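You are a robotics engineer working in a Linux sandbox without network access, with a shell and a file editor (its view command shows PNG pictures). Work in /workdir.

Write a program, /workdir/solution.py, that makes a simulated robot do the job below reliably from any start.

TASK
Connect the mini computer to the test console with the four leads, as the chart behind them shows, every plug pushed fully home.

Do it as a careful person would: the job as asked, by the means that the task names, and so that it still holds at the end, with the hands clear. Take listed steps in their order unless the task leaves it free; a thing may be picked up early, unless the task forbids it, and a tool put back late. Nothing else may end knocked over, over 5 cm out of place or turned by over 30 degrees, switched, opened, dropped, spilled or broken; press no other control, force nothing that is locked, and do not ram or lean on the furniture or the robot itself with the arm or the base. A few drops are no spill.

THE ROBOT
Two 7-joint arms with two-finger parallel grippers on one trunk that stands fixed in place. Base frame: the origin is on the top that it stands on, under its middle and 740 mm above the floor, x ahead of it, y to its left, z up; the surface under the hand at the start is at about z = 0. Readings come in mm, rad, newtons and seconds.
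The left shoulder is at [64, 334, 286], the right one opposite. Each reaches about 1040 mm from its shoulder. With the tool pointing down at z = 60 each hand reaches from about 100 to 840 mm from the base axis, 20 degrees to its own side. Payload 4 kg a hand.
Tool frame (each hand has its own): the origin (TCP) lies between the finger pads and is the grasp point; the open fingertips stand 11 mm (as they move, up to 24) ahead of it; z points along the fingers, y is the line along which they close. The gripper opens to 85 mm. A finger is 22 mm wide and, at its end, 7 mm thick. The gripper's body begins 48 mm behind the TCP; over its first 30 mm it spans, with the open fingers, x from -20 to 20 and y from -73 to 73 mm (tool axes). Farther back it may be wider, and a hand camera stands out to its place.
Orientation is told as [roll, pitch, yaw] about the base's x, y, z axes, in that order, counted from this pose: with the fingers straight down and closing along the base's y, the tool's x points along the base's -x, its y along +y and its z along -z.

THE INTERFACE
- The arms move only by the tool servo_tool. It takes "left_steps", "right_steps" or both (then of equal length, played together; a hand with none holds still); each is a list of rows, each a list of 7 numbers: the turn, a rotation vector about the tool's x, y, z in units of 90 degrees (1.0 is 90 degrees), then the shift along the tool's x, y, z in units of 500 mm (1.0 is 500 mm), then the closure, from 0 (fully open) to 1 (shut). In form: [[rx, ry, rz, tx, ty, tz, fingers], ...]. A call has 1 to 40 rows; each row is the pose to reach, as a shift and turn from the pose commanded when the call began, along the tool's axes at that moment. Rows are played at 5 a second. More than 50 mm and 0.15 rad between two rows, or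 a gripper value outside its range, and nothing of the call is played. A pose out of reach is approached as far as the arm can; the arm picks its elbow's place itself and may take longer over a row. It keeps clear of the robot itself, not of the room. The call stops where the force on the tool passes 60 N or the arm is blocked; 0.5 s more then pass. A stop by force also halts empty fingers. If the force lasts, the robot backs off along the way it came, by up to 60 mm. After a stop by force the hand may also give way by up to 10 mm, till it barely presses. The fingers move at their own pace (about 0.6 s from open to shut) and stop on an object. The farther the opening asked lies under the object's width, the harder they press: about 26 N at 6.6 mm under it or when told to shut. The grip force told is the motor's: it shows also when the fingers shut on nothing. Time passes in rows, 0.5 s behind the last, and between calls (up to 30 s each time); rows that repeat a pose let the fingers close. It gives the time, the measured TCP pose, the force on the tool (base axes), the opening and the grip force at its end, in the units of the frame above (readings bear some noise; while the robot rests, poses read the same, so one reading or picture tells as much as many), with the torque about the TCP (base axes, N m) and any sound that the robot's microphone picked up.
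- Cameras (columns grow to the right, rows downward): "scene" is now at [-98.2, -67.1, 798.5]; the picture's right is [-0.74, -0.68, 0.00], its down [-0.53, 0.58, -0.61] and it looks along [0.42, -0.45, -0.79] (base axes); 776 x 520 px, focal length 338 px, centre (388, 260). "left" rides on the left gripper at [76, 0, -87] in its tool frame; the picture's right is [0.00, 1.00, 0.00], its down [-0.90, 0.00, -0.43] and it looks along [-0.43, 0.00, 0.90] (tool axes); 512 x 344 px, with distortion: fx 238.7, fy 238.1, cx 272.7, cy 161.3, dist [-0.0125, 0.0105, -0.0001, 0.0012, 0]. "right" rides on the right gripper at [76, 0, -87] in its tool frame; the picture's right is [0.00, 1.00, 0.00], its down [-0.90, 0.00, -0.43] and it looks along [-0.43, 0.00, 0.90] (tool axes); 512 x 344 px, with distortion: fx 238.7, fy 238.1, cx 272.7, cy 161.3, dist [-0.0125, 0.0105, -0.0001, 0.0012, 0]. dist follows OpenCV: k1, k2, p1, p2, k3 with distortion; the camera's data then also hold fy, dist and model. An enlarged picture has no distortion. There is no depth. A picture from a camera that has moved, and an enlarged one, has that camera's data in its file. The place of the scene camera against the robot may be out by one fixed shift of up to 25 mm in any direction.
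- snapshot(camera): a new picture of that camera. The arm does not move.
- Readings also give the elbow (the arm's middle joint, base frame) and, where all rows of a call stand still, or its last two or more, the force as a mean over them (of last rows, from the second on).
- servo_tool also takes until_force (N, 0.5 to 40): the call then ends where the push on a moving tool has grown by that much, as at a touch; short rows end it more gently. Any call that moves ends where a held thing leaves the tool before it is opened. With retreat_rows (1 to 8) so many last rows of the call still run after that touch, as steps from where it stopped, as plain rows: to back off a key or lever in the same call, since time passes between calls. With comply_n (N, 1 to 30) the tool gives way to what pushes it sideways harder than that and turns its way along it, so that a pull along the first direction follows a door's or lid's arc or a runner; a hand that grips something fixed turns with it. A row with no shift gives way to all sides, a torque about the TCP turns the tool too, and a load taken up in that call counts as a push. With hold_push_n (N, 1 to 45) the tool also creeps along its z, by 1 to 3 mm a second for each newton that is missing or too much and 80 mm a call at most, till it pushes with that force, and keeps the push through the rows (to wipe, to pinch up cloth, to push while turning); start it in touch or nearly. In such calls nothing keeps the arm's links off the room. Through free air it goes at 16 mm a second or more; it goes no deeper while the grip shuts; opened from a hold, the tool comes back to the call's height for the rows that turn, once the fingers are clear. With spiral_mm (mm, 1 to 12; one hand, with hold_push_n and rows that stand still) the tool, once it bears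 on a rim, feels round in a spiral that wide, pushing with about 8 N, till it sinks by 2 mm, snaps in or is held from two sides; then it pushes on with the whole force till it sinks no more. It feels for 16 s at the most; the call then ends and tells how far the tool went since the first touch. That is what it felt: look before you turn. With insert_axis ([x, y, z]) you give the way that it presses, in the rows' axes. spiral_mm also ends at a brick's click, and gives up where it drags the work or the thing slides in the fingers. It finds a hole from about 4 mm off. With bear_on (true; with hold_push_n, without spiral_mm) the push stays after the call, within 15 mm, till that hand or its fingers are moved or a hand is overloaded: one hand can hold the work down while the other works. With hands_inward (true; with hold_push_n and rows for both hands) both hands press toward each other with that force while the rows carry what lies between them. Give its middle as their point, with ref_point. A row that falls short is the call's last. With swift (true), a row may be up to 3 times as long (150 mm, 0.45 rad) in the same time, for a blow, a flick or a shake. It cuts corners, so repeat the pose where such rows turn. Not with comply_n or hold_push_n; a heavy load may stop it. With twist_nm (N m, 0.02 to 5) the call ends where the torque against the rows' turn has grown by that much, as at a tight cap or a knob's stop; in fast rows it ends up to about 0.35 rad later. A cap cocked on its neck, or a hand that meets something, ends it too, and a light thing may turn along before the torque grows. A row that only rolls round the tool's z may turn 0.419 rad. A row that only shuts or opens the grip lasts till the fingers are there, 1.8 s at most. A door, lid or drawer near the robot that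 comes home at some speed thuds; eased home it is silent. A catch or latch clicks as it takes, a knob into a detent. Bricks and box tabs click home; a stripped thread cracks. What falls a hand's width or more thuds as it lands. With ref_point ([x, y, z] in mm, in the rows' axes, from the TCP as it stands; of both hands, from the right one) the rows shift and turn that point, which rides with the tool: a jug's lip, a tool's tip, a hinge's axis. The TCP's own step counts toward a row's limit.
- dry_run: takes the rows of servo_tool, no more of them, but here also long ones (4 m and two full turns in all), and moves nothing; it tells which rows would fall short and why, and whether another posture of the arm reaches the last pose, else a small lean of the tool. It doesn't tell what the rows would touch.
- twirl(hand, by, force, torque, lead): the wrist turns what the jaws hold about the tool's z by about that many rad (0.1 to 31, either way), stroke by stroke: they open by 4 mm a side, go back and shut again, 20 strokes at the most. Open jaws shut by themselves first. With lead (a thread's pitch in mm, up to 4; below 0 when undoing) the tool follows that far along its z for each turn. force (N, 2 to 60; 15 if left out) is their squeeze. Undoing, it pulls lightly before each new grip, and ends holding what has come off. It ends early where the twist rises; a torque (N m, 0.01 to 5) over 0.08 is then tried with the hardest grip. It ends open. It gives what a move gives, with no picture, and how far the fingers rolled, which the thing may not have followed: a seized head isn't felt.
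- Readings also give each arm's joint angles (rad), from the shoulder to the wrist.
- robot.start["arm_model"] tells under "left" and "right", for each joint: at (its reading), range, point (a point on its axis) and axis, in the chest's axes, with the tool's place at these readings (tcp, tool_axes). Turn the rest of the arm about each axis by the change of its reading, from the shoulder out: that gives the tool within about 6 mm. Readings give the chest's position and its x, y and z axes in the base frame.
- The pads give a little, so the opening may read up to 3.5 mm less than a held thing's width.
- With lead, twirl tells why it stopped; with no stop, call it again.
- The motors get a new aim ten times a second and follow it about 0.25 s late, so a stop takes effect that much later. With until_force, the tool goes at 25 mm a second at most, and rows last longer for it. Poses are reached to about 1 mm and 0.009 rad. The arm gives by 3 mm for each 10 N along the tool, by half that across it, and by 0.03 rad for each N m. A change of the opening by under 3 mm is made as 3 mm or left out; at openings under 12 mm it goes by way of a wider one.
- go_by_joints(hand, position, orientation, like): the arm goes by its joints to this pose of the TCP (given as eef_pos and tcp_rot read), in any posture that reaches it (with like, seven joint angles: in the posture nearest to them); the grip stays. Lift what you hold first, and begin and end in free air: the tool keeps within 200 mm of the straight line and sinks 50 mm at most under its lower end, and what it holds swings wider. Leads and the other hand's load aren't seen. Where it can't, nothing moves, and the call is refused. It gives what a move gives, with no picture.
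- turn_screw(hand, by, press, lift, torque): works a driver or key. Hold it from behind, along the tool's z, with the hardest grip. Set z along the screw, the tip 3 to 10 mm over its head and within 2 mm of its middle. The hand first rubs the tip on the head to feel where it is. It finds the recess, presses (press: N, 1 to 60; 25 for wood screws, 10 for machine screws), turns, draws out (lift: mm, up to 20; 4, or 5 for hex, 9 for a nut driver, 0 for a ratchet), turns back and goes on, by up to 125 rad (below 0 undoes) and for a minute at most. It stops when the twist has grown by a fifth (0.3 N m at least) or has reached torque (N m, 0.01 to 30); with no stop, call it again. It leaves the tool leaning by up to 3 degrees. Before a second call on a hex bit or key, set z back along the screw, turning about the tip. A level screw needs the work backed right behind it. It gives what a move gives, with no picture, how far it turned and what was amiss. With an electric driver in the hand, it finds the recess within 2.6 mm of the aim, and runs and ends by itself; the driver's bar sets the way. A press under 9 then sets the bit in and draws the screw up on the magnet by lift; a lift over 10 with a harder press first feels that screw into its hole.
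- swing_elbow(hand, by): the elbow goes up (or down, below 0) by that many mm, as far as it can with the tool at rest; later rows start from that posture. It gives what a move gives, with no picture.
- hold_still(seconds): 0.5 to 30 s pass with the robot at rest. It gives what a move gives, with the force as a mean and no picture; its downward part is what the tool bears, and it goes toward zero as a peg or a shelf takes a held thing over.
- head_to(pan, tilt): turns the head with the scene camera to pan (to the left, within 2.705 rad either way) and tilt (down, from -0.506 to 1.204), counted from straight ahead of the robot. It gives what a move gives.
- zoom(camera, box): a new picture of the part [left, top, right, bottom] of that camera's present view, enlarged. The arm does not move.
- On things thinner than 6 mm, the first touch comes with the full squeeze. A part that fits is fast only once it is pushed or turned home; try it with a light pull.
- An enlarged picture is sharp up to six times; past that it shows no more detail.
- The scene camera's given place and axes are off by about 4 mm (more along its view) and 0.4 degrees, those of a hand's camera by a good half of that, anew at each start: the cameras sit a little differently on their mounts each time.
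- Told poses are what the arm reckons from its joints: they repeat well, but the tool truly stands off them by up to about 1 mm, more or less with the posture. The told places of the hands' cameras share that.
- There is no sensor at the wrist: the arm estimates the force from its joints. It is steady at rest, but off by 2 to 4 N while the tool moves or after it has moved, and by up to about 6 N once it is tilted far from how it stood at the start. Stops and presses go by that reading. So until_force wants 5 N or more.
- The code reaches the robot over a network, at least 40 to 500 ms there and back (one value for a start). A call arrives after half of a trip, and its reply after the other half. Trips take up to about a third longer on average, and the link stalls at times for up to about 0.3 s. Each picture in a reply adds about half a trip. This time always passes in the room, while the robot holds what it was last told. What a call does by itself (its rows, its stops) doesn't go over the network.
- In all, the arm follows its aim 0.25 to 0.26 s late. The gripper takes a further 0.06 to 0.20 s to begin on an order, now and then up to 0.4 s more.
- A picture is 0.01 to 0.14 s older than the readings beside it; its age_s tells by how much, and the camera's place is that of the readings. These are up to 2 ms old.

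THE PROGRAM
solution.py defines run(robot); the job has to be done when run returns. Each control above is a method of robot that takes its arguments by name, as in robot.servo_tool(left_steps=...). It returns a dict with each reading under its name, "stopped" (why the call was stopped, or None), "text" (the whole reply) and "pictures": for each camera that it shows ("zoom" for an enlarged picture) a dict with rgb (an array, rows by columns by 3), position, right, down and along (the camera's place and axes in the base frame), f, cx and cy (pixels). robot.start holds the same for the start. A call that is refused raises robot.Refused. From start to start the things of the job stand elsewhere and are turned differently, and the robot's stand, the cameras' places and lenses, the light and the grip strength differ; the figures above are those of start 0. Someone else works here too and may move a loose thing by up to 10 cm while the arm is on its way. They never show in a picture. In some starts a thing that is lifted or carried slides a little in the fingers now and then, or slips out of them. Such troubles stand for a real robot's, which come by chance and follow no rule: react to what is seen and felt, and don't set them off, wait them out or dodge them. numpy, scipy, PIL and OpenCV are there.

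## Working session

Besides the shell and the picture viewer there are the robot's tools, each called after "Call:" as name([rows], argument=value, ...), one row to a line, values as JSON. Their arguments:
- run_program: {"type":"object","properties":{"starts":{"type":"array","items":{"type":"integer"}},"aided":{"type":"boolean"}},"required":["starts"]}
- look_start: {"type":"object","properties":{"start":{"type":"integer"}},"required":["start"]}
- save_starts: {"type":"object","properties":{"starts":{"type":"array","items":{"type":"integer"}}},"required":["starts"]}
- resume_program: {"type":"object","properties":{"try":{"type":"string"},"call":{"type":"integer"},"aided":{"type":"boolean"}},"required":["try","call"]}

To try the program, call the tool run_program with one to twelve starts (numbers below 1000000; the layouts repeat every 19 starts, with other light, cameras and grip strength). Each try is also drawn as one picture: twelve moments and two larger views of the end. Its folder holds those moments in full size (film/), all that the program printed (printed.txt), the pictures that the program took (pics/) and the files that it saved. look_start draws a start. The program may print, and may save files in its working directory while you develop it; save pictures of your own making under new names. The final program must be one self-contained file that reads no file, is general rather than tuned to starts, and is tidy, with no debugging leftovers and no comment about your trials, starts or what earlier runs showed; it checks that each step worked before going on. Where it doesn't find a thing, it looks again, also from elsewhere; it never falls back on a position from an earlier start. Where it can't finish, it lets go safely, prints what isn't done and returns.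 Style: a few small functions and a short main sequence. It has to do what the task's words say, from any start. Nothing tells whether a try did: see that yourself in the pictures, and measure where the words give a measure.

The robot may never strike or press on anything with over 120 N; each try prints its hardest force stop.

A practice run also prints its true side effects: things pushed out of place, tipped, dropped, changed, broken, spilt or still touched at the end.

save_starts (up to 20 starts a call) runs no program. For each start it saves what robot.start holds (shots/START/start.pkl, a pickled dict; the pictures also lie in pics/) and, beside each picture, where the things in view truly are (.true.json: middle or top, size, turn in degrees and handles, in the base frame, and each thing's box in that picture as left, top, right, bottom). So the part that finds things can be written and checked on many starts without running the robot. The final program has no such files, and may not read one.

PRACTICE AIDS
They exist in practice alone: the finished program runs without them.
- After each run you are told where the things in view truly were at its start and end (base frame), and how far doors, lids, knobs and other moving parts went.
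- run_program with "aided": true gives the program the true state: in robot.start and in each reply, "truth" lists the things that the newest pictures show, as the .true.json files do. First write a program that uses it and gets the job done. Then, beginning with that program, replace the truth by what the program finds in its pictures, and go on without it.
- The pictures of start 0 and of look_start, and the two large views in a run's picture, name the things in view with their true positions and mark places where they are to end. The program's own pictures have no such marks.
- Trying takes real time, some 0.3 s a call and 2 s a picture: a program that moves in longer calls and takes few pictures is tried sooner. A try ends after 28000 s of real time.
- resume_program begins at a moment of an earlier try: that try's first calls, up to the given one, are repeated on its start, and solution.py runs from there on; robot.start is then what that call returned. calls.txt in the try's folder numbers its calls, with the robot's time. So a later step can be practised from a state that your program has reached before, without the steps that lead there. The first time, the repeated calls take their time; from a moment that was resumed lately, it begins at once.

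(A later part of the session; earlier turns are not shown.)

```bash
cd /workdir && wc dev/src.py && cat dev/src.py | sed -n 1,420p
```

```text
 1004  6164 48296 dev/src.py
"""Connects the mini computer to the test console with four leads, as the chart behind them shows.

The right arm does the work, guided by its hand camera. Lengths are in mm, angles in degrees and
forces in newtons, in the base frame. The pose of a box or a plug is [x, y, z, yaw], where yaw is
the way in which a plug goes in.
"""
from collections import Counter
from contextlib import suppress
from itertools import islice, product

import cv2
import numpy as np
from scipy.optimize import minimize
from scipy.spatial.transform import Rotation

UP = np.array([0.0, 0.0, 1.0])
DOWN = np.diag([-1.0, 1.0, -1.0])

# Each plug's body is 28 long: its width and height, the length of its nose, and its socket's size.
PLUGS = {'white': (16, 9, 9), 'black': (11, 11, 10), 'blue': (14, 12, 13), 'red': (20, 11, 9)}
HOLES = {'white': (13.3, 5.7), 'black': (6.7, 6.7), 'blue': (13.0, 9.2), 'red': (15.3, 5.7)}
# Each box has five sockets over a row of vents: the plugs that fit them, from left to right.
SOCKETS = {'computer': ('black', 'red', 'white', 'white', 'blue'),
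           'console': ('black', 'red', 'blue', 'white', 'white')}
SOCKET_PITCH, SOCKET_HEIGHT = 35, 36
# The housings and the space round the console's buttons, as two corners (out of the face, right, up).
SOLIDS = {'computer': [((-130, -94, 0), (0, 94, 60))],
          'console': [((-130, -94, 0), (0, 94, 112)), ((0, 37, 73), (10, 82, 90))]}

# The wrist lies behind the tool and has to stay within a shell round the shoulder.
SHOULDER, WRIST, NEAREST, FARTHEST = np.array([60.0, -330.0, 286.0]), 309.5, 248, 730
FINGER = 24
OPEN = 85
LEANS = sorted(range(-20, 39, 2), key=lambda lean: abs(lean - 14.5))
LEAD, CABLE = 350, 4
TRIES = 12
DIAG = 0.2


class Trouble(Exception):
    """A step did not work."""


# ---------------------------------------------------------------- geometry

def level(yaw):
    """Level axes: ahead, left, up."""
    return Rotation.from_euler('z', yaw, degrees=True).as_matrix()


def tool(yaw, lean=0.0, roll=0.0):
    """Tool axes with the fingers down and the camera behind them, leaning back and to the right."""
    return Rotation.from_euler('yxz', [-lean, roll, yaw], degrees=True).as_matrix() @ DOWN


def heading(way):
    return np.degrees(np.arctan2(way[1], way[0]))


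def wrap(angle):
    return (angle + 180) % 360 - 180


def at(pose, out=0.0, right=0.0, up=0.0):
    """The point so far back from a pose, to its right and above it."""
    return pose[:3] + level(pose[3]) @ (-out, -right, up)


def local(pose, points):
    """The inverse of at()."""
    return (points - pose[:3]) @ level(pose[3]) * (-1, -1, 1)


def shifted(pose, out=0.0, right=0.0, up=0.0, turn=0.0):
    return np.r_[at(pose, out, right, up), pose[3] + turn]


def blend(start, end, share):
    """The tool pose so far along the way from one to another."""
    turn = Rotation.from_matrix(start[1].T @ end[1]).as_rotvec()
    return start[0] + share * (end[0] - start[0]), start[1] @ Rotation.from_rotvec(share * turn).as_matrix()


def between(start, end, step):
    """Tool poses after start up to end, close enough together to be rows."""
    turn = Rotation.from_matrix(start[1].T @ end[1]).magnitude()
    count = int(max(np.linalg.norm(end[0] - start[0]) / step, turn / 0.13)) + 1
    return [blend(start, end, k / count) for k in range(1, count + 1)]


def gripper_points(opening):
    """Points on the outside of the fingers, their links, the housing and the camera (tool axes)."""
    z, half = np.arange(FINGER, -80, -4), opening / 2
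    x = np.interp(-z, (10, 15), (11, 20))
    y = np.minimum(75, half + np.interp(-z, (-24, -19, -13, 0, 15, 34, 62), (7.5, 13, 15, 19, 29, 34, 66 - half)))
    finger = np.vstack([np.c_[i * x, across, z] for i in (-1, 1) for across in np.linspace(half, y, 3)])
    ring = np.c_[np.cos(np.arange(16) * np.pi / 8), np.sin(np.arange(16) * np.pi / 8), np.zeros(16)]
    housing = [43 * ring - depth * UP for depth in range(66, 170, 12)]
    camera = [32 * ring[:, order] + (76, 0, -87) for order in ((0, 1, 2), (0, 2, 1), (2, 0, 1))]
    return np.vstack([finger, finger * (1, -1, 1), *housing, *camera])


def polish(score, start, steps):
    """The best score near start, and where it is."""
    simplex = np.vstack([np.zeros(len(steps)), np.diag(steps)])
    best = minimize(lambda change: -score(start + change), simplex[0], method='Nelder-Mead',
                    options={'initial_simplex': simplex, 'xatol': 0.02, 'fatol': 1e-4})
    return -best.fun, start + best.x


# ---------------------------------------------------------------- pictures

class Picture:
    def __init__(self, rgb, eye, axes, f, cx, cy):
        self.rgb, self.eye, self.f = rgb.astype(np.float32), eye, f
        self.grey = cv2.GaussianBlur(self.rgb.mean(2), (0, 0), 0.6)
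        self.matrix = np.array([[f, 0, cx - 0.5], [0, f, cy - 0.5], [0, 0, 1]]) @ axes.T

    def pixels(self, points):
        rays = (points - self.eye) @ self.matrix.T
        return rays[..., :2] / rays[..., 2:]

    def outline(self, points):
        """The filled outline of a convex body."""
        hull = cv2.convexHull(np.rint(16 * self.pixels(points)).astype(np.int32))
        return cv2.fillConvexPoly(np.zeros(self.grey.shape, np.uint8), hull, 255, cv2.LINE_AA, 4)

    def span(self, length, near):
        """So many mm near a point, as an odd number of pixels."""
        return int(length * self.f / np.linalg.norm(near - self.eye)) | 1

    def flatten(self, image, corner, across, down, size):
        """An image of this picture, redrawn on a plane."""
        warp = self.matrix @ np.column_stack([across, down, corner - self.eye])
        return cv2.warpPerspective(image, warp, size, flags=cv2.INTER_LINEAR | cv2.WARP_INVERSE_MAP)

    def plan(self, image, pose, size, scale=1):
        """An image from above: columns run to the right of the pose and rows out of it."""
        ahead, left, _ = level(pose[3]).T
        return self.flatten(image, pose[:3], -left / scale, -ahead / scale, size)

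    def front(self, image, pose, margin=0):
        """The lowest 60 mm of a box's face, square on, at two pixels a mm."""
        corner, size = at(pose, 0, -90 - margin, 60 + margin), (360 + 4 * margin, 112 + 4 * margin)
        return self.flatten(image, corner, -level(pose[3])[:, 1] / 2, -UP / 2, size)

    def ink(self, near):
        """Small dark marks: lettering, vents and holes."""
        paper = cv2.morphologyEx(self.grey, cv2.MORPH_CLOSE, np.ones((self.span(13, near),) * 2, np.uint8))
        return (paper - self.grey) / (paper + 25)

    def colours(self, near, shade=0.0):
        """How much each pixel looks like each lead, judged against the wood; white may be dimmed by shade."""
        rgb = cv2.GaussianBlur(self.rgb, (0, 0), 0.7) + 3
        r, g, b = rgb.transpose(2, 0, 1)
        wood = rgb[(r > 1.28 * b) & (r < 2.2 * b) & (r < 1.5 * g) & (g > 70)]
        balance = np.median(wood, 0) / (1.14, 1, 0.765) if len(wood) > 2000 else np.full(3, 190)
        r, g, b = channels = np.log(rgb / balance).astype(np.float32).transpose(2, 0, 1)
        least, most = channels.min(0), channels.max(0)
        coarse = np.uint8(np.clip(least[::4, ::4] * 80 + 190, 0, 255))
        around = cv2.resize(cv2.medianBlur(coarse, min(self.span(18, near), 101)), least.shape[::-1])
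        contrast = least - (around - 190.0) / 80
        return {'wood': ramp(r - b, 0.2, 0.3), 'red': ramp(r - g, 0.3, 0.55), 'blue': ramp(b - r, 0.35, 0.8),
                'black': ramp(most, -0.25, -0.55) * ramp(r - b, 0.42, 0.27) * ramp(b - r, 0.5, 0.3)
                * ramp(r - g, 0.4, 0.25) * ramp(contrast, -0.1, -0.3),
                'white': ramp(contrast, 0.12, 0.27) * ramp(most - least, 0.26, 0.14) * ramp(least + shade, -0.25, 0)}


def ramp(values, zero, one):
    return np.clip((values - zero) / (one - zero), 0, 1).astype(np.float32)


def likeness(a, b):
    a, b = a - a.mean(), b - b.mean()
    return float((a * b).sum() / np.sqrt((a * a).sum() * (b * b).sum() + 1e-9))


def word(grey):
    """The dark lettering in a crop, stretched to one size."""
    ink = np.clip(np.percentile(grey, 85) - grey, 0, None)
    rows, columns = np.nonzero(ink >= 0.45 * ink.max())
    crop = ink[rows.min():rows.max() + 1, columns.min():columns.max() + 1]
    return cv2.GaussianBlur(cv2.resize(crop, (80, 20), interpolation=cv2.INTER_AREA), (0, 0), 1)


# ---------------------------------------------------------------- the boxes

def drawn_face(name):
    """The vents and socket holes of a box, as Picture.front would show them."""
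    large = np.zeros((1120, 3600), np.uint8)
    holes = [(SOCKET_PITCH * (k - 2), SOCKET_HEIGHT, *HOLES[kind]) for k, kind in enumerate(SOCKETS[name])]
    for x, z, width, height in holes + [(x, 14.2, 2.2, 11) for x in range(-80, 81, 5)]:
        shape = ((20 * (x + 90) + 4.5, 20 * (60 - z) + 4.5), (20 * width, 20 * height), 0)
        if width == height:
            cv2.ellipse(large, shape, 255, -1)
        else:
            cv2.fillConvexPoly(large, np.rint(cv2.boxPoints(shape)).astype(np.int32), 255)
    small = cv2.resize(large, (360, 112), interpolation=cv2.INTER_AREA)
    return cv2.GaussianBlur(small / np.float32(255), (0, 0), 0.8)


def fit_face(picture, pose, pattern):
    """How well, and at which pose within about a centimetre, a face shows in a picture."""
    ink, guesses = picture.ink(pose[:3]), []
    for out, turn in product((-6, -3, 0, 3, 6), (-2, 0, 2)):
        guess = shifted(pose, out, turn=turn)
        _, score, _, (x, y) = cv2.minMaxLoc(
            cv2.matchTemplate(picture.front(ink, guess, 12), pattern, cv2.TM_CCOEFF_NORMED))
        guesses.append((score, shifted(guess, 0, x / 2 - 12, 12 - y / 2)))
    start = max(guesses, key=lambda guess: guess[0])[1]
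    return polish(lambda guess: likeness(picture.front(ink, guess), pattern), start, [0.7] * 4)


def vent_rows(picture, around):
    """The poses of the two likeliest rows of vents within about 12 cm of a pose."""
    ink, rows = picture.ink(around[:3]), []
    comb = np.tile(np.cos(np.arange(-165, 166) * np.pi / 5), (5, 1)).astype(np.float32)
    for turn in np.arange(-30, 31, 1.5):
        corner = shifted(shifted(around, turn=turn), -130, -220, 14 - around[2])
        scores = cv2.matchTemplate(picture.plan(ink, corner, (880, 520), 2), comb, cv2.TM_CCORR)
        for first, half in ((0, scores[:, :275]), (275, scores[:, 275:])):
            _, score, _, (x, y) = cv2.minMaxLoc(half)
            rows.append((score, shifted(corner, (y + 2) / 2, (first + x + 165) / 2, -14)))
    rows = [pose for _, pose in sorted(rows, key=lambda row: -row[0])]
    return rows[:1] + [pose for pose in rows if np.linalg.norm(pose[:2] - rows[0][:2]) > 100][:1]


class Box:
    """One of the two boxes; its pose is that of the middle of its face, down on the table."""

    def __init__(self, name):
        self.name, self.pose, self.pattern = name, None, drawn_face(name)
        self.labels, self.wanted, self.home, self.backed = [], {}, set(), None

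    def seat(self, colour):
        """The pose of a lead's plug when it is home."""
        return shifted(self.pose, 14, SOCKET_PITCH * (self.wanted[colour] - 2), SOCKET_HEIGHT - self.pose[2])

    def distance(self, points):
        """How near these points come to the box, its buttons or the plugs in it."""
        plugs = [(SOCKET_PITCH * (self.wanted[c] - 2), PLUGS[c][0] / 2) for c in self.home]
        solids = SOLIDS[self.name] + [((0, x - half, 0), (40, x + half, 42)) for x, half in plugs]
        low, high = np.array(solids).transpose(1, 0, 2)[:, :, None]
        inside = local(self.pose, points)
        return np.linalg.norm(inside - np.clip(inside, low, high), axis=2).min()

    def least_score(self):
        """How well the face has to show, with the plugs that hide parts of it."""
        return 0.45 - 0.045 * len(self.home)

    def follow(self, picture):
        """Measures the box anew near its last pose; False if it isn't there."""
        score, pose = fit_face(picture, self.pose, self.pattern)
        found = score > self.least_score() and abs(pose[2] - self.pose[2]) < 6
        self.pose = pose if found else self.pose
        return found

    def check_plugs(self, picture):
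        """Strikes off the plugs whose sockets show bare again."""
        face = picture.front(picture.ink(self.pose[:3]), self.pose)
        for colour in sorted(self.home):
            socket = np.s_[32:68, 10 + 70 * self.wanted[colour]:70 + 70 * self.wanted[colour]]
            if likeness(face[socket], self.pattern[socket]) > 0.8:
                print(f'The {colour} lead has come out of the {self.name}.')
                self.home.remove(colour)

    def learn(self, picture):
        """Keeps the look of the bare face, and the lettering over each socket."""
        self.pattern = picture.front(picture.ink(self.pose[:3]), self.pose)
        face = picture.front(picture.grey, self.pose)
        self.labels = [word(face[8:30, 6 + 70 * k:75 + 70 * k]) for k in range(5)]


def middle(boxes):
    """The pose midway between the two faces."""
    return np.mean([box.pose for box in boxes], 0) * (1, 1, 0, 1)


# ---------------------------------------------------------------- the chart

def chart_views(picture):
    """Square-on views of what may be the chart's two dark panels and the lines that join them."""
    for share in (0.68, 0.6, 0.76):
        dark = np.uint8(picture.grey < share * np.percentile(picture.grey, 95))
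        for contour in cv2.findContours(dark, cv2.RETR_LIST, cv2.CHAIN_APPROX_SIMPLE)[0]:
            if cv2.contourArea(contour, True) < -12000 and contour.min() > 0:
                points = contour[:, 0].astype(np.float32)
                corners = points[(points @ np.array([[1, -1, 1, -1], [1, 1, -1, -1]])).argmax(0)]
                square = np.float32([(0, 0), (600, 0), (0, 400), (600, 400)])
                yield cv2.warpPerspective(picture.rgb, cv2.getPerspectiveTransform(corners, square), (600, 400))


def read_view(view, boxes):
    """For each box the socket of each lead, and how well the names matched."""
    lines = {y: np.log(view[y - 3:y + 4, 215:385].mean((0, 1)) + 1) for y in (100, 183, 267, 351)}
    wanted, scores = [{} for _ in boxes], []
    for colour, look in (('red', (1, -1, 0)), ('blue', (-1, 0, 1)), ('black', (-1, -1, -1)), ('white', (1, 1, 1))):
        y = max(lines, key=lambda row: lines[row] @ look)
        del lines[y]
        for box, sockets, x in zip(boxes, wanted, (22, 412)):
            name = word(view[y - 23:y + 23, x:x + 166].mean(2))
            score, sockets[colour] = max((likeness(name, box.labels[k]), k)
                                         for k, kind in enumerate(SOCKETS[box.name]) if kind == colour)
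            scores.append(score)
    return np.mean(scores), wanted


# ---------------------------------------------------------------- the plugs

def stamp(turn, *patches):
    """A filter for the view from above, made of weighted patches on both sides of an axis."""
    out, right = np.mgrid[-36:37, -36:37]
    back, side, _ = local(np.array([0, 0, 0, turn]), np.dstack([-out, -right, 0 * out])).transpose(2, 0, 1)
    parts = [(weight, (first < back) & (back < last) & (inner <= abs(side)) & (abs(side) < outer))
             for weight, first, last, inner, outer in patches]
    return sum(weight * part / part.sum() for weight, part in parts).astype(np.float32)


def plug_stamp(colour, turn):
    """A body with a cable behind it and bare table elsewhere."""
    half = PLUGS[colour][0] / 2 + 1
    return stamp(turn, (0.8, -14, 14, 0, half), (0.2, 16, 32, 0, 3),
                 (-0.6, -16, 28, half + 1, half + 6), (-0.4, -34, -18, 0, half + 3))


def rim(x, width, height, first=0, last=360):
    """Points round a plug at some place along it: a circle, or else a rounded rectangle."""
    angles = np.radians(np.arange(first, last + 1, 10))
    ring = np.c_[np.cos(angles), np.sin(angles)]
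    ring /= np.linalg.norm(ring, 2 if width == height else 10, axis=1, keepdims=True)
    return np.c_[np.full(len(ring), x), ring * (width, height) / 2]


def plug_outline(picture, colour, pose):
    """Where a plug's body with its neck, and where its nose would show in a picture."""
    width, height, nose = PLUGS[colour]

    def solid(*ends):
        return picture.outline(np.vstack([rim(*end) for end in ends]) @ level(pose[3]).T + pose[:3])

    plug = np.maximum(solid((-14, width, height), (14, width, height)), solid((-14, 8, 8), (-24, 6, 6)))
    tip = cv2.subtract(solid((14, *HOLES[colour]), (14 + nose, *HOLES[colour])), plug)
    return plug / np.float32(255), tip / np.float32(255)


def fit_plug(picture, colour, pose):
    """How well, and at which pose near the given one, a plug's outline shows in a picture."""
    seen = 2 * picture.colours(pose[:3], shade=0.2)[colour] - 1
    size = plug_outline(picture, colour, pose)[0].sum() + 1

    def score(change):
        plug, nose = plug_outline(picture, colour, shifted(pose, change[0], change[1], 0, change[2]))
        return float((plug * seen).sum() + (colour == 'white') * (nose * seen.clip(0)).sum()) / size

    best, (out, right, turn) = polish(score, np.zeros(3), [3, 3, 8])
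    return best, shifted(pose, out, right, 0, turn)


class Table:
    """The leads on the table in front of the boxes, seen from above at one pixel a mm."""

    def __init__(self, pictures, boxes):
        self.boxes, self.pictures, self.middle = boxes, pictures, middle(boxes)
        self.corner = shifted(self.middle, -20, -320, 6)
        halves = [(picture, picture.colours(self.middle[:3]), shifted(self.corner, 0, 320 * k))
                  for k, picture in enumerate(pictures)]
        self.seen = {colour: np.hstack([picture.plan(maps[colour], corner, (320, 360))
                                        for picture, maps, corner in halves]) for colour in halves[0][1]}
        wood = self.seen.pop('wood')
        right, front = (np.flatnonzero(wood.mean(axis) > 0.25).max(initial=60) for axis in (0, 1))
        self.inside = np.zeros(wood.shape, bool)
        self.inside[60:front - 35, :right - 25] = True
        for seen in self.seen.values():
            seen[:, right - 2:] = 0
        self.plugs = {colour: self.find(colour) for colour in PLUGS}
        self.taken = {colour: self.footprint(colour) for colour in PLUGS}

    def find(self, colour):
        """The poses of a lead's loose plugs, from left to right."""
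        turns = range(0, 360, 8)
        scores = np.stack([cv2.filter2D(self.seen[colour], -1, plug_stamp(colour, turn)) for turn in turns])
        best, poses = scores.max(0), []
        for _ in range(8):
            _, score, _, (x, y) = cv2.minMaxLoc(best)
            if score < 0.45 or len(poses) == sum(colour not in box.home for box in self.boxes):
                break
            pose = shifted(self.corner, y, x, PLUGS[colour][1] / 2 - 6, turns[scores[:, y, x].argmax()])
            cv2.circle(best, (x, y), 30, 0, -1)
            if min(box.distance(pose[None, :3]) for box in self.boxes) > 6:
                poses.append(fit_plug(self.pictures[x >= 320], colour, pose)[1])
        return sorted(poses, key=lambda pose: local(self.middle, pose[:3])[1])

    def plug_for(self, colour, box):
        """The pose of the loose plug that is to go into this box, or None."""
        poses, side = self.plugs[colour], self.side(box)
        if len(poses) == 1 and not any(colour in other.home for other in self.boxes):
            poses = [pose for pose in poses if side * local(self.middle, pose[:3])[1] > 0]
        return poses[-1 if side > 0 else 0] if poses else None

    def side(self, box):
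        return np.sign(local(self.middle, box.pose[:3])[1])

    def other_end(self, colour, box):
        """Where the end of a lead is that belongs in the other box."""
        other = next(other for other in self.boxes if other is not box)
        pose = None if colour in other.home else self.plug_for(colour, other)
        return (other.seat(colour) if pose is None else pose)[:3]

    def cable(self, colour):
        """Poses along the bare stretches of a lead's cable, well within the table."""
        turns = np.arange(-90, 90, 12)
        scores = np.stack([cv2.filter2D(self.seen[colour], -1, stamp(turn, (1, -14, 14, 0, 2), (-1.5, -14, 14, 5, 10)))
                           for turn in turns])
        best = scores.max(0)
        ridge = (best > 0.5) & (best == cv2.dilate(best, np.ones((5, 5), np.uint8))) & self.inside
        poses = [shifted(self.corner, y, x, -3.5, turns[scores[:, y, x].argmax()]) for y, x in np.argwhere(ridge)]
        return [pose for pose in poses if all(np.linalg.norm(pose[:2] - plug[:2]) > 42 for plug in self.plugs[colour])]

    def covered(self, colour, pose, outs, rights):
        """How many square mm of other leads lie in a patch beside a pose."""
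```

```bash
cd /workdir && cat dev/src.py | sed -n 420,1004p
```

```text
        """How many square mm of other leads lie in a patch beside a pose."""
        points = np.array([(-out, -right, 0) for out in outs for right in rights]) @ level(pose[3]).T
        y, x, _ = np.rint(local(self.corner, pose[:3] + points)).astype(int).T
        return sum(taken[y.clip(0, 359), x.clip(0, 639)].mean() for other, taken in self.taken.items()
                   if other != colour) * np.ptp(outs) * np.ptp(rights)

    def footprint(self, colour):
        """Where a lead is in the way of the fingertips. The fingers are thicker at a plug's height."""
        taken, half = np.uint8(self.seen[colour] > 0.6), PLUGS[colour][0] / 2 + 5
        for pose in self.plugs[colour]:
            corners = [at(pose, *corner) for corner in ((-24, -half), (-24, half), (16, half), (16, -half))]
            cv2.fillConvexPoly(taken, np.int32(local(self.corner, np.array(corners))[:, 1::-1]), 1)
        return taken


class Grip:
    """A way to hold a plug: the pads a little behind its middle, the tool leaning back over the cable.

    The open fingers leave the gaps on its left and right.
    """

    def __init__(self, colour, lean, gaps=(5, 5), by_cable=False):
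        width, height = (CABLE, CABLE) if by_cable else PLUGS[colour][:2]
        self.colour, self.lean, self.gaps, self.width = colour, lean, gaps, width
        self.opening, self.back = width + sum(gaps), 4 + max(0, -0.35 * lean)
        tip = np.array([-self.back, (gaps[0] - gaps[1]) / 2, 1 + 11 * abs(np.sin(np.radians(lean))) - height / 2])
        self.offset = tip - FINGER * tool(0, lean)[:, 2]

    def at(self, pose, out=0.0, up=0.0, roll=0.0):
        """The tool's pose for a plug at this pose, drawn back, raised and rolled about its axis by so much."""
        return at(pose, out, 0, up) + tool(pose[3], 0, roll) @ DOWN @ self.offset, tool(pose[3], self.lean, roll)

    def crowd(self, table, pose):
        """How many square mm of other leads the open fingers would come down on or take in."""
        outs = self.back + np.linspace(-11, 11, 12)
        return sum(table.covered(self.colour, pose, outs, sign * (self.width / 2 + np.linspace(1, gap + 9, 7)))
                   for sign, gap in zip((-1, 1), self.gaps))


# ---------------------------------------------------------------- the hand

def resting(opening):
    """A row in which only the fingers move."""
    return [0] * 6 + [1 - opening / OPEN]


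class Hand:
    """The right arm with its gripper and its camera."""

    def __init__(self, robot):
        self.robot, self.state, self.lens = robot, robot.start, robot.start['pictures']['right']
        self.opening, self.holding, self.boxes, self.mount = OPEN, None, [], np.zeros(6)
        self.aim = place, axes = self.pose()
        self.eye = axes.T @ (self.lens['position'] - place)
        self.sight = axes.T @ np.column_stack([self.lens[key] for key in ('right', 'down', 'along')])

    def pose(self):
        turn = Rotation.from_euler('xyz', self.state['right_tcp_rot'])
        return np.array(self.state['right_eef_pos']), turn.as_matrix() @ DOWN

    def servo(self, rows, **options):
        try:
            self.state = self.robot.servo_tool(right_steps=rows, **options)
        except self.robot.Refused as refusal:
            raise Trouble(f'a move was refused ({refusal})') from refusal

    def fits(self, pose, opening, gap, slack=0):
        """Whether the arm reaches a pose with slack to spare, and the gripper stays clear by gap."""
        place, axes = pose
        reach = np.linalg.norm(place - WRIST * axes[:, 2] - SHOULDER)
        if not NEAREST + slack < reach < FARTHEST - slack or (heading(-axes[:, 0]) + 72) % 360 > 292:
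            return False
        outside = gripper_points(opening)
        points = place + outside @ axes.T
        return points[outside[:, 2] < -10, 2].min() > 12 and all(box.distance(points) > gap for box in self.boxes)

    def play(self, poses, step=40, **stops):
        """Takes the hand's aim through the poses in straight lines; False if a stop cut that short.

        In a touch the arm gives, so an aim beyond the touch is a push of about 2 N a mm.
        """
        path = [pose for start, end in zip([self.aim] + poses, poses) for pose in between(start, end, step)]
        for first in range(0, len(path), 38):
            (place, axes), part = self.aim, path[first:first + 38]
            rows = [[*Rotation.from_matrix(axes.T @ turned).as_rotvec() / (np.pi / 2),
                     *axes.T @ (point - place) / 500, 1 - self.opening / OPEN] for point, turned in part]
            self.servo(rows + rows[-1:], **stops)
            self.aim = self.pose() if self.state['stopped'] else part[-1]
            if self.state['stopped']:
                return False
        return True

    def move(self, *poses, step=40, **stops):
        """Goes through free air. What it misses the last pose by is made good on the next move."""
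        for path in (poses, poses[-1:], poses[-1:]):
            if not self.play(list(path), step, **stops):
                raise Trouble('the hand was stopped on its way')
            miss = np.linalg.norm(self.pose()[0] - poses[-1][0])
            self.aim = blend(self.aim, self.pose(), 0.5 if miss < 1.5 else 1)
            if miss < 3:
                return
        raise Trouble('the hand did not reach its place')

    def shift(self, by, step=40, **stops):
        return self.play([(self.aim[0] + by, self.aim[1])], step, **stops)

    def travel(self, pose):
        """Goes to a pose through the air, higher up wherever the boxes or the arm's reach ask for it."""
        path = [self.pose()] + between(self.pose(), pose, 15)
        opening = self.state['right_opening']
        lifts = [next((z for z in range(0, 260, 5) if self.fits((place + z * UP, axes), opening, 3, 2)), 0)
                 for place, axes in path]
        lifts[1:-1] = np.max([lifts[:-2], lifts[1:-1], lifts[2:]], 0)
        path = [(place + z * UP, axes) for (place, axes), z in zip(path, lifts)]
        self.move(*(path if any(lifts) else path[-1:]), **({'step': 15, 'until_force': 16} if self.holding else {}))

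    def unwind(self):
        """In free air: turns the first and third joint back if they have wound up against each other."""
        first, _, third, *rest = self.state['right_joint angles']
        if abs(third) > 0.6:
            with suppress(self.robot.Refused):
                self.state = self.robot.go_by_joints(hand='right', position=list(self.state['right_eef_pos']),
                                                     orientation=list(self.state['right_tcp_rot']),
                                                     like=[first - third, 0.1, 0, *rest])
                self.aim = self.pose()

    def wound(self):
        """Whether the shoulder has flipped over, which leaves the first joint little room."""
        _, second, third, *_ = self.state['right_joint angles']
        return second < 0 and abs(third) > np.pi / 2

    def jaws(self, opening):
        self.opening = opening
        self.servo([resting(opening)] * 4)

    def holds(self):
        """Whether the fingers stand as far apart as what they should hold is wide."""
        return bool(self.holding) and -2.9 < self.state['right_opening'] - self.holding.width < 1.5

    def loosen(self):
        """Lets go for a moment, so that what it holds settles on the table."""
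        self.servo([resting(self.state['right_opening'] + 4)] + [resting(0)] * 3)

    def press(self, point, way):
        """Pushes a point of what it holds along a way, feeling round for a hole; True at a snap."""
        place, axes = self.aim
        self.servo([resting(0)] * 5, hold_push_n=26, spiral_mm=4,
                   insert_axis=(way @ axes).tolist(), ref_point=((point - place) @ axes).tolist())
        self.aim = self.pose()
        return 'snap' in str(self.state.get('heard'))

    def view(self, target, axes, distance):
        """Brings the camera to so far from a target, which then shows below the fingers."""
        self.travel((target - axes @ (self.eye + distance * np.array([-0.276, 0, 0.961])), axes))

    def look(self, target, width):
        """An enlarged picture, so many mm wide, round a point."""
        place, axes = self.pose()
        ray, f = self.sight.T @ (axes.T @ (target - place) - self.eye), self.lens['f']
        size = np.array(self.lens['rgb'].shape[1::-1])
        half = size / 2 * np.clip(f * width / ray[2] / size[0], 1 / 6, 1)
        centre = np.clip(f * ray[:2] / ray[2] + (self.lens['cx'], self.lens['cy']), half, size - half)
        shot = self.robot.zoom(camera='right', box=np.r_[centre - half, centre + half].tolist())['pictures']['zoom']
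        sight = np.column_stack([shot[key] for key in ('right', 'down', 'along')])
        return Picture(shot['rgb'], shot['position'] + axes @ self.mount[:3],
                       Rotation.from_rotvec(axes @ self.mount[3:]).as_matrix() @ sight,
                       shot['f'], shot['cx'], shot['cy'])


# ---------------------------------------------------------------- getting ready

def overlook(hand, place):
    """Takes the open hand to where its camera sees both boxes and the table in front of them."""
    if hand.opening < OPEN and hand.fits(hand.pose(), OPEN, 3):
        hand.jaws(OPEN)
    hand.travel((at(place, 235, 0, 342), tool(place[3], 6)))
    if hand.opening < OPEN:
        hand.jaws(OPEN)
    hand.unwind()


def spot_boxes(hand, boxes, around):
    """Looks for both faces from above a pose; True if it found them."""
    try:
        overlook(hand, around)
    except Trouble:
        return False
    pictures = [(hand.look(at(around, 0, right, 30), 400), shifted(around, 0, right)) for right in (-106, 106)]
    rows = [(picture, row) for picture, near in pictures for row in vent_rows(picture, near)]
    fits = [[fit_face(picture, row, box.pattern) for picture, row in rows] for box in boxes]
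    pairs = [pair for pair in product(*fits) if np.linalg.norm(pair[0][1][:2] - pair[1][1][:2]) > 180]
    best = max(pairs, key=lambda pair: pair[0][0] + pair[1][0], default=[(0, None)])
    if any(score < box.least_score() for box, (score, _) in zip(boxes, best)):
        return False
    for box, (_, pose) in zip(boxes, best):
        box.pose = pose
    hand.boxes = boxes
    return True


def find_boxes(hand, boxes):
    """Searches the arm's side of the table, from the middle of its reach outwards."""
    ahead = np.r_[SHOULDER[:2], 0, 45]
    lookouts = [shifted(ahead, out, right, 0, turn) for turn in (0, -40, 40) for out in (-200, -80)
                for right in (320, 400, 240)]
    for around in ([middle(boxes)] if hand.boxes else []) + lookouts:
        if spot_boxes(hand, boxes, around) and spot_boxes(hand, boxes, middle(boxes)):
            return
    raise Trouble('the computer and the console were not found')


def inspect(hand, box, turn=0, lean=35, roll=0, distance=240):
    """A close picture of a box's face, in which the box has been measured anew."""
    hand.view(at(box.pose, up=30), tool(box.pose[3] + turn, lean, roll), distance)
    picture = hand.look(at(box.pose, up=30), 240)
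    if not box.follow(picture):
        raise Trouble(f'the {box.name} is not where it was')
    return picture


def calibrate(hand, box):
    """Finds how the camera sits on its mount: the shift and turn with which all views of a box agree."""
    rows, sides = [], []
    for view in ((0, 12, 0, 270), (-35, 30, 0, 230), (0, 35, -25, 230), (35, 30, 0, 230), (0, 45, 0, 170)):
        eye = inspect(hand, box, *view).eye
        axes = hand.pose()[1]
        rows.append(4 * np.hstack([axes, np.cross(axes.T, at(box.pose, up=20) - eye).T, -np.eye(3)]))
        sides.append(-4 * box.pose[:3])
    likely = np.diag([1 / 2] * 3 + [1 / np.radians(0.25)] * 3 + [0, 0, 1 / 1.5])
    hand.mount += np.linalg.lstsq(np.vstack(rows + [likely]), np.hstack(sides + [np.zeros(9)]), rcond=None)[0][:6]


def push_back(hand, box):
    """Eases a box back against the rail behind it, which then bears the push of the plugs."""
    for out, roll, lean, right in product((22, 56), (0, 22), (24, 16, 32), (0, 17, -17)):
        axes = tool(box.pose[3], lean, roll)
        place = at(box.pose, out, right, 24) - FINGER * axes[:, 2]
        if all(hand.fits((place + up * UP, axes), 0, 4, 4) for up in (0, 20, 45, 70)):
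            hand.travel((place + 70 * UP, axes))
            hand.jaws(0)
            hand.move((place, axes), step=15, until_force=12)
            ahead = level(box.pose[3])[:, 0]
            hand.shift((out + 90) * ahead, 3, until_force=38)
            hand.shift(-out * ahead, 10)
            hand.shift(80 * UP)
            return


def read_chart(hand, boxes):
    """Learns from the chart behind the boxes which socket each lead belongs in."""
    place = middle(boxes)
    for out, right, width in ((110, 0, 600), (160, 0, 720), (110, 60, 720), (110, -60, 720), (200, 0, 1000)):
        hand.travel((at(place, out, right, 330), tool(place[3], 68)))
        picture = hand.look(at(place, -240, 0, 260), width)
        for view in chart_views(picture):
            certainty, wanted = read_view(view, boxes)
            if certainty > 0.7:
                for box, sockets in zip(boxes, wanted):
                    box.wanted = sockets
                return
    raise Trouble('the chart could not be read')


def prepare(hand, boxes):
    """Finds the boxes, trues the camera on them, and learns their faces and the chart."""
    find_boxes(hand, boxes)
    calibrate(hand, boxes[1])
    find_boxes(hand, boxes)
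    for box in boxes:
        inspect(hand, box)
        box.learn(inspect(hand, box))
    read_chart(hand, boxes)


def locate(hand, boxes):
    """Measures both boxes anew, and sees whether their plugs are still in."""
    for _ in range(3):
        overlook(hand, middle(boxes))
        pictures = [hand.look(at(box.pose, up=30), 300) for box in boxes]
        if all(box.follow(picture) for box, picture in zip(boxes, pictures)):
            for box, picture in zip(boxes, pictures):
                box.check_plugs(picture)
            return
        find_boxes(hand, boxes)
    raise Trouble('the boxes cannot be made out')


def survey(hand, boxes):
    """Looks over the boxes, sees to it that they stand at the rail, and maps the leads."""
    locate(hand, boxes)
    for box in boxes:
        if box.backed is None or np.linalg.norm(box.pose[:2] - box.backed) > 8:
            box.backed = box.pose[:2]  # a push that can't be made is not tried again
            push_back(hand, box)
            locate(hand, boxes)
            box.backed = box.pose[:2]
    return Table([hand.look(at(middle(boxes), 150, right), 480) for right in (-130, 130)], boxes)


# ---------------------------------------------------------------- handling the plugs

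def rolls_for(hand, grip, box):
    """The rolls at which the hand can push a plug home with this grip. Only a round plug may be rolled."""
    seat, (width, height, nose) = box.seat(grip.colour), PLUGS[grip.colour]
    return [roll for roll in (range(0, 46, 5) if width == height else [0])
            if hand.fits(grip.at(seat, roll=roll), width, 1.5, roll / 3)
            and hand.fits(grip.at(seat, nose + 8, roll=roll), width, 1, 2 + roll / 3)]


def leans_for(hand, colour, box):
    """The leans at which the hand can push this plug home, those with room to spare first."""
    leans = [lean for lean in LEANS if rolls_for(hand, Grip(colour, lean), box)]
    return sorted(leans, key=lambda lean: -sum(abs(other - lean) <= 4 for other in leans))


def choose_grip(hand, table, colour, pose, leans, by_cable=False):
    """The grip that reaches a plug clear of the boxes, with the least of the other leads in its way."""
    grips = []
    for gaps in ((5, 5), (2.5, 5), (5, 2.5), (2.5, 2.5)):
        choices = (Grip(colour, lean, gaps, by_cable) for lean in leans + LEANS)
        grips += islice((grip for grip in choices if hand.fits(grip.at(pose), grip.opening, 3, 6)
                         and hand.fits(grip.at(pose, up=30), grip.opening, 3)), 1)
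    return min(grips, key=lambda grip: grip.crowd(table, pose) // 8, default=None)


def check_hold(hand):
    """The gap between the fingers tells whether they still hold the lead."""
    if not hand.holds():
        raise Trouble('the lead is not in the fingers')


def check_box(hand, box):
    """Past a held plug only part of a face shows: enough to tell whether the box has moved."""
    score, pose = fit_face(hand.look(at(box.pose, up=30), 230), box.pose, box.pattern)
    moved = score > box.least_score() and np.linalg.norm(pose[:2] - box.pose[:2]) > 8
    if moved or score < box.least_score() / 2:
        raise Trouble(f'the {box.name} is not where it was')


def grasp(hand, grip, pose):
    """Goes down over a plug or a cable till the fingertips touch, shuts the fingers and lifts it."""
    hand.play([grip.at(pose, up=-3.5)], 4, until_force=12)
    above = hand.pose()[0][2] - grip.at(pose, up=-1.3)[0][2]
    if above > 7:
        raise Trouble('the fingers came down on something')
    hand.move(grip.at(pose, up=above + 0.6), step=5)
    hand.jaws(0)
    grip.offset[1], hand.holding = 0, grip
    check_hold(hand)
    hand.move(grip.at(pose, up=55), step=12)
    check_hold(hand)


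def take(hand, grip, pose):
    """Picks a plug up after a close look at it."""
    hand.travel(grip.at(pose, up=65))
    if hand.wound():
        raise Trouble('the arm has wound itself up')
    hand.jaws(grip.opening)
    score, pose = fit_plug(hand.look(pose[:3], 110), grip.colour, pose)
    if score < 0.45 or not hand.fits(grip.at(pose), grip.opening, 0):
        raise Trouble('the plug is not where it was')
    hand.move(grip.at(pose, up=14), step=15, until_force=12)
    grasp(hand, grip, pose)


def free_place(hand, table, box, grip):
    """A bare place for the held plug that this grip reaches, where its cable bends it least."""
    anchor, side, places = table.other_end(grip.colour, box), table.side(box), []
    for out, right, turn in product(range(70, 231, 10), range(-150, 151, 10), range(0, 91, 15)):
        place = np.r_[at(table.middle, out, right, PLUGS[grip.colour][1] / 2), table.middle[3] - side * turn]
        chord = (place[:3] - anchor)[:2]
        slack = 1 - np.linalg.norm(chord) / LEAD
        if slack > 0.08 and side * right > side * local(table.middle, anchor)[1]:
            strain = abs(wrap(place[3] - heading(chord) - side * 120 * np.sqrt(slack)))
            crowd = table.covered(grip.colour, place, np.arange(-32, 41, 4), np.arange(-24, 25, 3))
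            places.append((crowd + strain + 100 * slack + out / 4, place))
    for _, place in sorted(places, key=lambda place: place[0]):
        if hand.fits(grip.at(place), grip.width + 8, 6, 3):
            return place
    raise Trouble('there is no place to lay the plug')


def lay_down(hand, place):
    """Lays down what the hand holds. The fingers open gradually, for the cable is springy."""
    grip = hand.holding
    hand.travel(grip.at(place, up=45))
    hand.play([grip.at(place, up=-1)], 5, until_force=8)
    hand.jaws(grip.width + 8)
    hand.holding = None


def clear_off(hand):
    """Lifts the hand off the table and opens it wide, so that nothing stays hanging in it."""
    hand.shift(max(0, 45 - hand.aim[0][2]) * UP, 8)
    if hand.fits(hand.aim, 50, 2):
        hand.jaws(50)
    hand.shift(max(0, 140 - hand.aim[0][2]) * UP, 15)


def regrip(hand, table, box):
    """Turns the held plug in the fingers to a lean that suits its socket, by pressing it flat on the table."""
    leans = leans_for(hand, hand.holding.colour, box)
    if not leans:
        raise Trouble('the socket cannot be reached')
    grip = Grip(hand.holding.colour, leans[0])
    place = free_place(hand, table, box, grip)
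    hand.travel(grip.at(place, up=45))
    hand.move(grip.at(place, up=22), step=10, until_force=12)
    place = shifted(place, DIAG * (hand.holding.lean - grip.lean))
    hand.play([grip.at(place, up=2), grip.at(place, up=-7)], 2.5, until_force=30)
    hand.holding = grip
    hand.play([grip.at(place, up=0.3)], 4)
    hand.loosen()
    hand.move(grip.at(place, up=55), step=12)
    check_hold(hand)


def plug_in(hand, box):
    """Takes the held plug to its socket and pushes it home; False if that needs a new grip."""
    grip = hand.holding
    rolls = rolls_for(hand, grip, box)
    if not rolls:
        return False
    seat, nose, roll = box.seat(grip.colour), PLUGS[grip.colour][2], rolls[0]
    hand.travel(grip.at(seat, nose + 70, 15, roll))
    hand.travel(grip.at(seat, nose + 20, 28, roll))
    check_hold(hand)
    check_box(hand, box)
    hand.move(grip.at(seat, nose + 16, 0, roll), step=8, until_force=12)
    hand.play([grip.at(seat, nose + 5, 0, roll)], 4, until_force=8)
    if not hand.press(at(seat, -14), level(seat[3])[:, 0]):
        hand.shift(at(seat, nose + 20) - seat[:3], 4)
        check_hold(hand)
        return False
    hand.jaws(grip.width + 4)
    hand.holding = None
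    box.home.add(grip.colour)
    hand.shift(level(seat[3]) @ (-2, 0, 0) - 30 * tool(seat[3], 0, roll)[:, 2], 8)
    hand.shift(at(seat, 25, 0, 70) - seat[:3])
    return True


def rake(hand, pose, box):
    """Draws a plug that lies too near a face for the gripper away from it, with shut fingertips."""
    out, right, _ = local(box.pose, at(pose, 19))
    start, end = max(14, out - 30), max(out + 8, 72 if box.name == 'console' else 52)
    for aside, roll, lean in product((0, -12, 12, -24, 24), (0, 22), (26, 14, 4, 34)):
        axes = tool(box.pose[3], lean, roll)
        height = 1.5 + 11 * abs(axes[2, 0]) + 7 * abs(axes[2, 1]) - box.pose[2]
        first, last = (at(box.pose, y, right + aside, height) - FINGER * axes[:, 2] for y in (start, end))
        above = first - 90 * axes[:, 2]
        if all(hand.fits((place, axes), 0, 2, 3) for place in (above, (above + first) / 2, first, last)):
            hand.travel((above, axes))
            hand.jaws(0)
            hand.move((first - 14 * axes[:, 2], axes), step=12, until_force=12)
            hand.play([(first, axes)], 3, until_force=8)
            hand.shift(last - first, 5, until_force=15)
            hand.shift((first - last) * 3 / (end - start) + 6 * UP, 5)
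            hand.shift(-80 * axes[:, 2], 15)
            return
    raise Trouble('the plug cannot be reached')


def tow(hand, table, colour, box, attempt):
    """Brings a plug that can't be seen or gripped out into the open, by its cable."""
    anchor, side = table.other_end(colour, box), table.side(box)
    target = shifted(table.middle, (170, 210, 130)[attempt % 3], 50 * side, 2.5)
    for pose in sorted(table.cable(colour), key=lambda pose: -np.linalg.norm(pose[:3] - anchor))[:40]:
        onward = pose[3] if level(pose[3])[:, 0] @ (pose[:3] - anchor) > 0 else pose[3] + 180
        turn = wrap(table.middle[3] - 80 * side - onward)
        for yaw in (pose[3], pose[3] + 180):
            start, end = np.r_[pose[:3], yaw], np.r_[target[:3], yaw + turn]
            leans = [lean for lean in LEANS if hand.fits(Grip(colour, lean, by_cable=True).at(end), 15, 6, 3)]
            grip = choose_grip(hand, table, colour, start, leans, by_cable=True)
            if grip and grip.lean in leans and grip.crowd(table, start) < 12:
                hand.travel(grip.at(start, up=50))
                hand.jaws(grip.opening + 4)
                hand.move(grip.at(start, up=12), step=15, until_force=12)
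                grasp(hand, grip, start)
                hand.travel(grip.at(start, up=110))
                hand.travel(grip.at(end, up=80))
                lay_down(hand, end)
                clear_off(hand)
                return
    raise Trouble('the cable cannot be reached')


def let_go(hand, table, box):
    """After a failed step: lays down whatever the hand holds and lifts the hand clear."""
    try:
        if hand.holds():
            hand.shift(hand.aim[1][:, 0] * (10, 10, 0), 5)
            hand.shift(max(0, 90 - hand.aim[0][2]) * UP, 12)
            lay_down(hand, free_place(hand, table, box, hand.holding))
    except Trouble as trouble:
        print(f'Letting go in the air: {trouble}')
    hand.jaws(hand.opening or max(12, hand.state['right_opening'] + 5))
    hand.holding = None
    clear_off(hand)


def plug(hand, table, box, grip, pose):
    """Picks a plug up and puts it into its socket."""
    take(hand, grip, pose)
    regrips = 0
    while not plug_in(hand, box):
        if regrips == 2:
            raise Trouble('the plug does not go in')
        regrip(hand, table, box)
        regrips += 1


def work_on(hand, table, colour, box, attempt, stuck):
    """Does the next thing for one end of a lead: plugs it in, or else moves it to a better place."""
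    pose = table.plug_for(colour, box)
    if pose is not None and not stuck:
        grip = choose_grip(hand, table, colour, pose, leans_for(hand, colour, box))
        near = min(table.boxes, key=lambda near: near.distance(pose[None, :3]))
        if grip:
            return plug(hand, table, box, grip, pose)
        if near.distance(pose[None, :3]) < 85 and attempt % 4 < 3:
            return rake(hand, pose, near)
    tow(hand, table, colour, box, attempt)


def next_end(hand, table, ends):
    """The first of the ends, or the one whose plug lies where that one would have to be raked."""
    pose = table.plug_for(*ends[0])
    if pose is not None and not choose_grip(hand, table, ends[0][0], pose, []):
        for colour, box in ends[1:]:
            other = table.plug_for(colour, box)
            if (other is not None and np.linalg.norm(other[:2] - pose[:2]) < 85
                    and local(table.middle, other[:3])[0] < 110 and choose_grip(hand, table, colour, other, [])):
                return colour, box
    return ends[0]


# ---------------------------------------------------------------- the job

def open_ends(boxes):
    return [(colour, box) for colour in PLUGS for box in boxes[::-1] if colour not in box.home]


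def persist(step, hand, boxes):
    """Does a step of the empty hand, up to three times if it does not work."""
    for _ in range(3):
        try:
            return step(hand, boxes)
        except Trouble as trouble:
            print(f'{step.__name__}: {trouble}')
            clear_off(hand)
    raise Trouble(f'the step "{step.__name__}" failed three times')


def connect(hand, boxes):
    """Works on one end after another, with a new look at everything in between, till none is left."""
    tried, failed = Counter(), Counter()
    while True:
        table = persist(survey, hand, boxes)
        ends = sorted((end for end in open_ends(boxes) if tried[end] < TRIES), key=lambda end: tried[end] // 6)
        if not ends:
            return
        colour, box = end = next_end(hand, table, ends)
        try:
            work_on(hand, table, colour, box, tried[end], stuck=failed[end] % 3 == 2)
            failed[end] = 0
        except Trouble as trouble:
            print(f'{colour} lead, {box.name}: {trouble}')
            let_go(hand, table, box)
            failed[end] += 1
        tried[end] += 1


def run(robot):
    hand, boxes = Hand(robot), [Box('computer'), Box('console')]
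    try:
        persist(prepare, hand, boxes)
        connect(hand, boxes)
    except (Trouble, robot.Refused) as trouble:
        print(f'Stopped: {trouble}')
    for colour, box in open_ends(boxes):
        print(f'Not done: the {colour} lead is not plugged into the {box.name}.')
    if not open_ends(boxes):
        print('All four leads are plugged in.')
```

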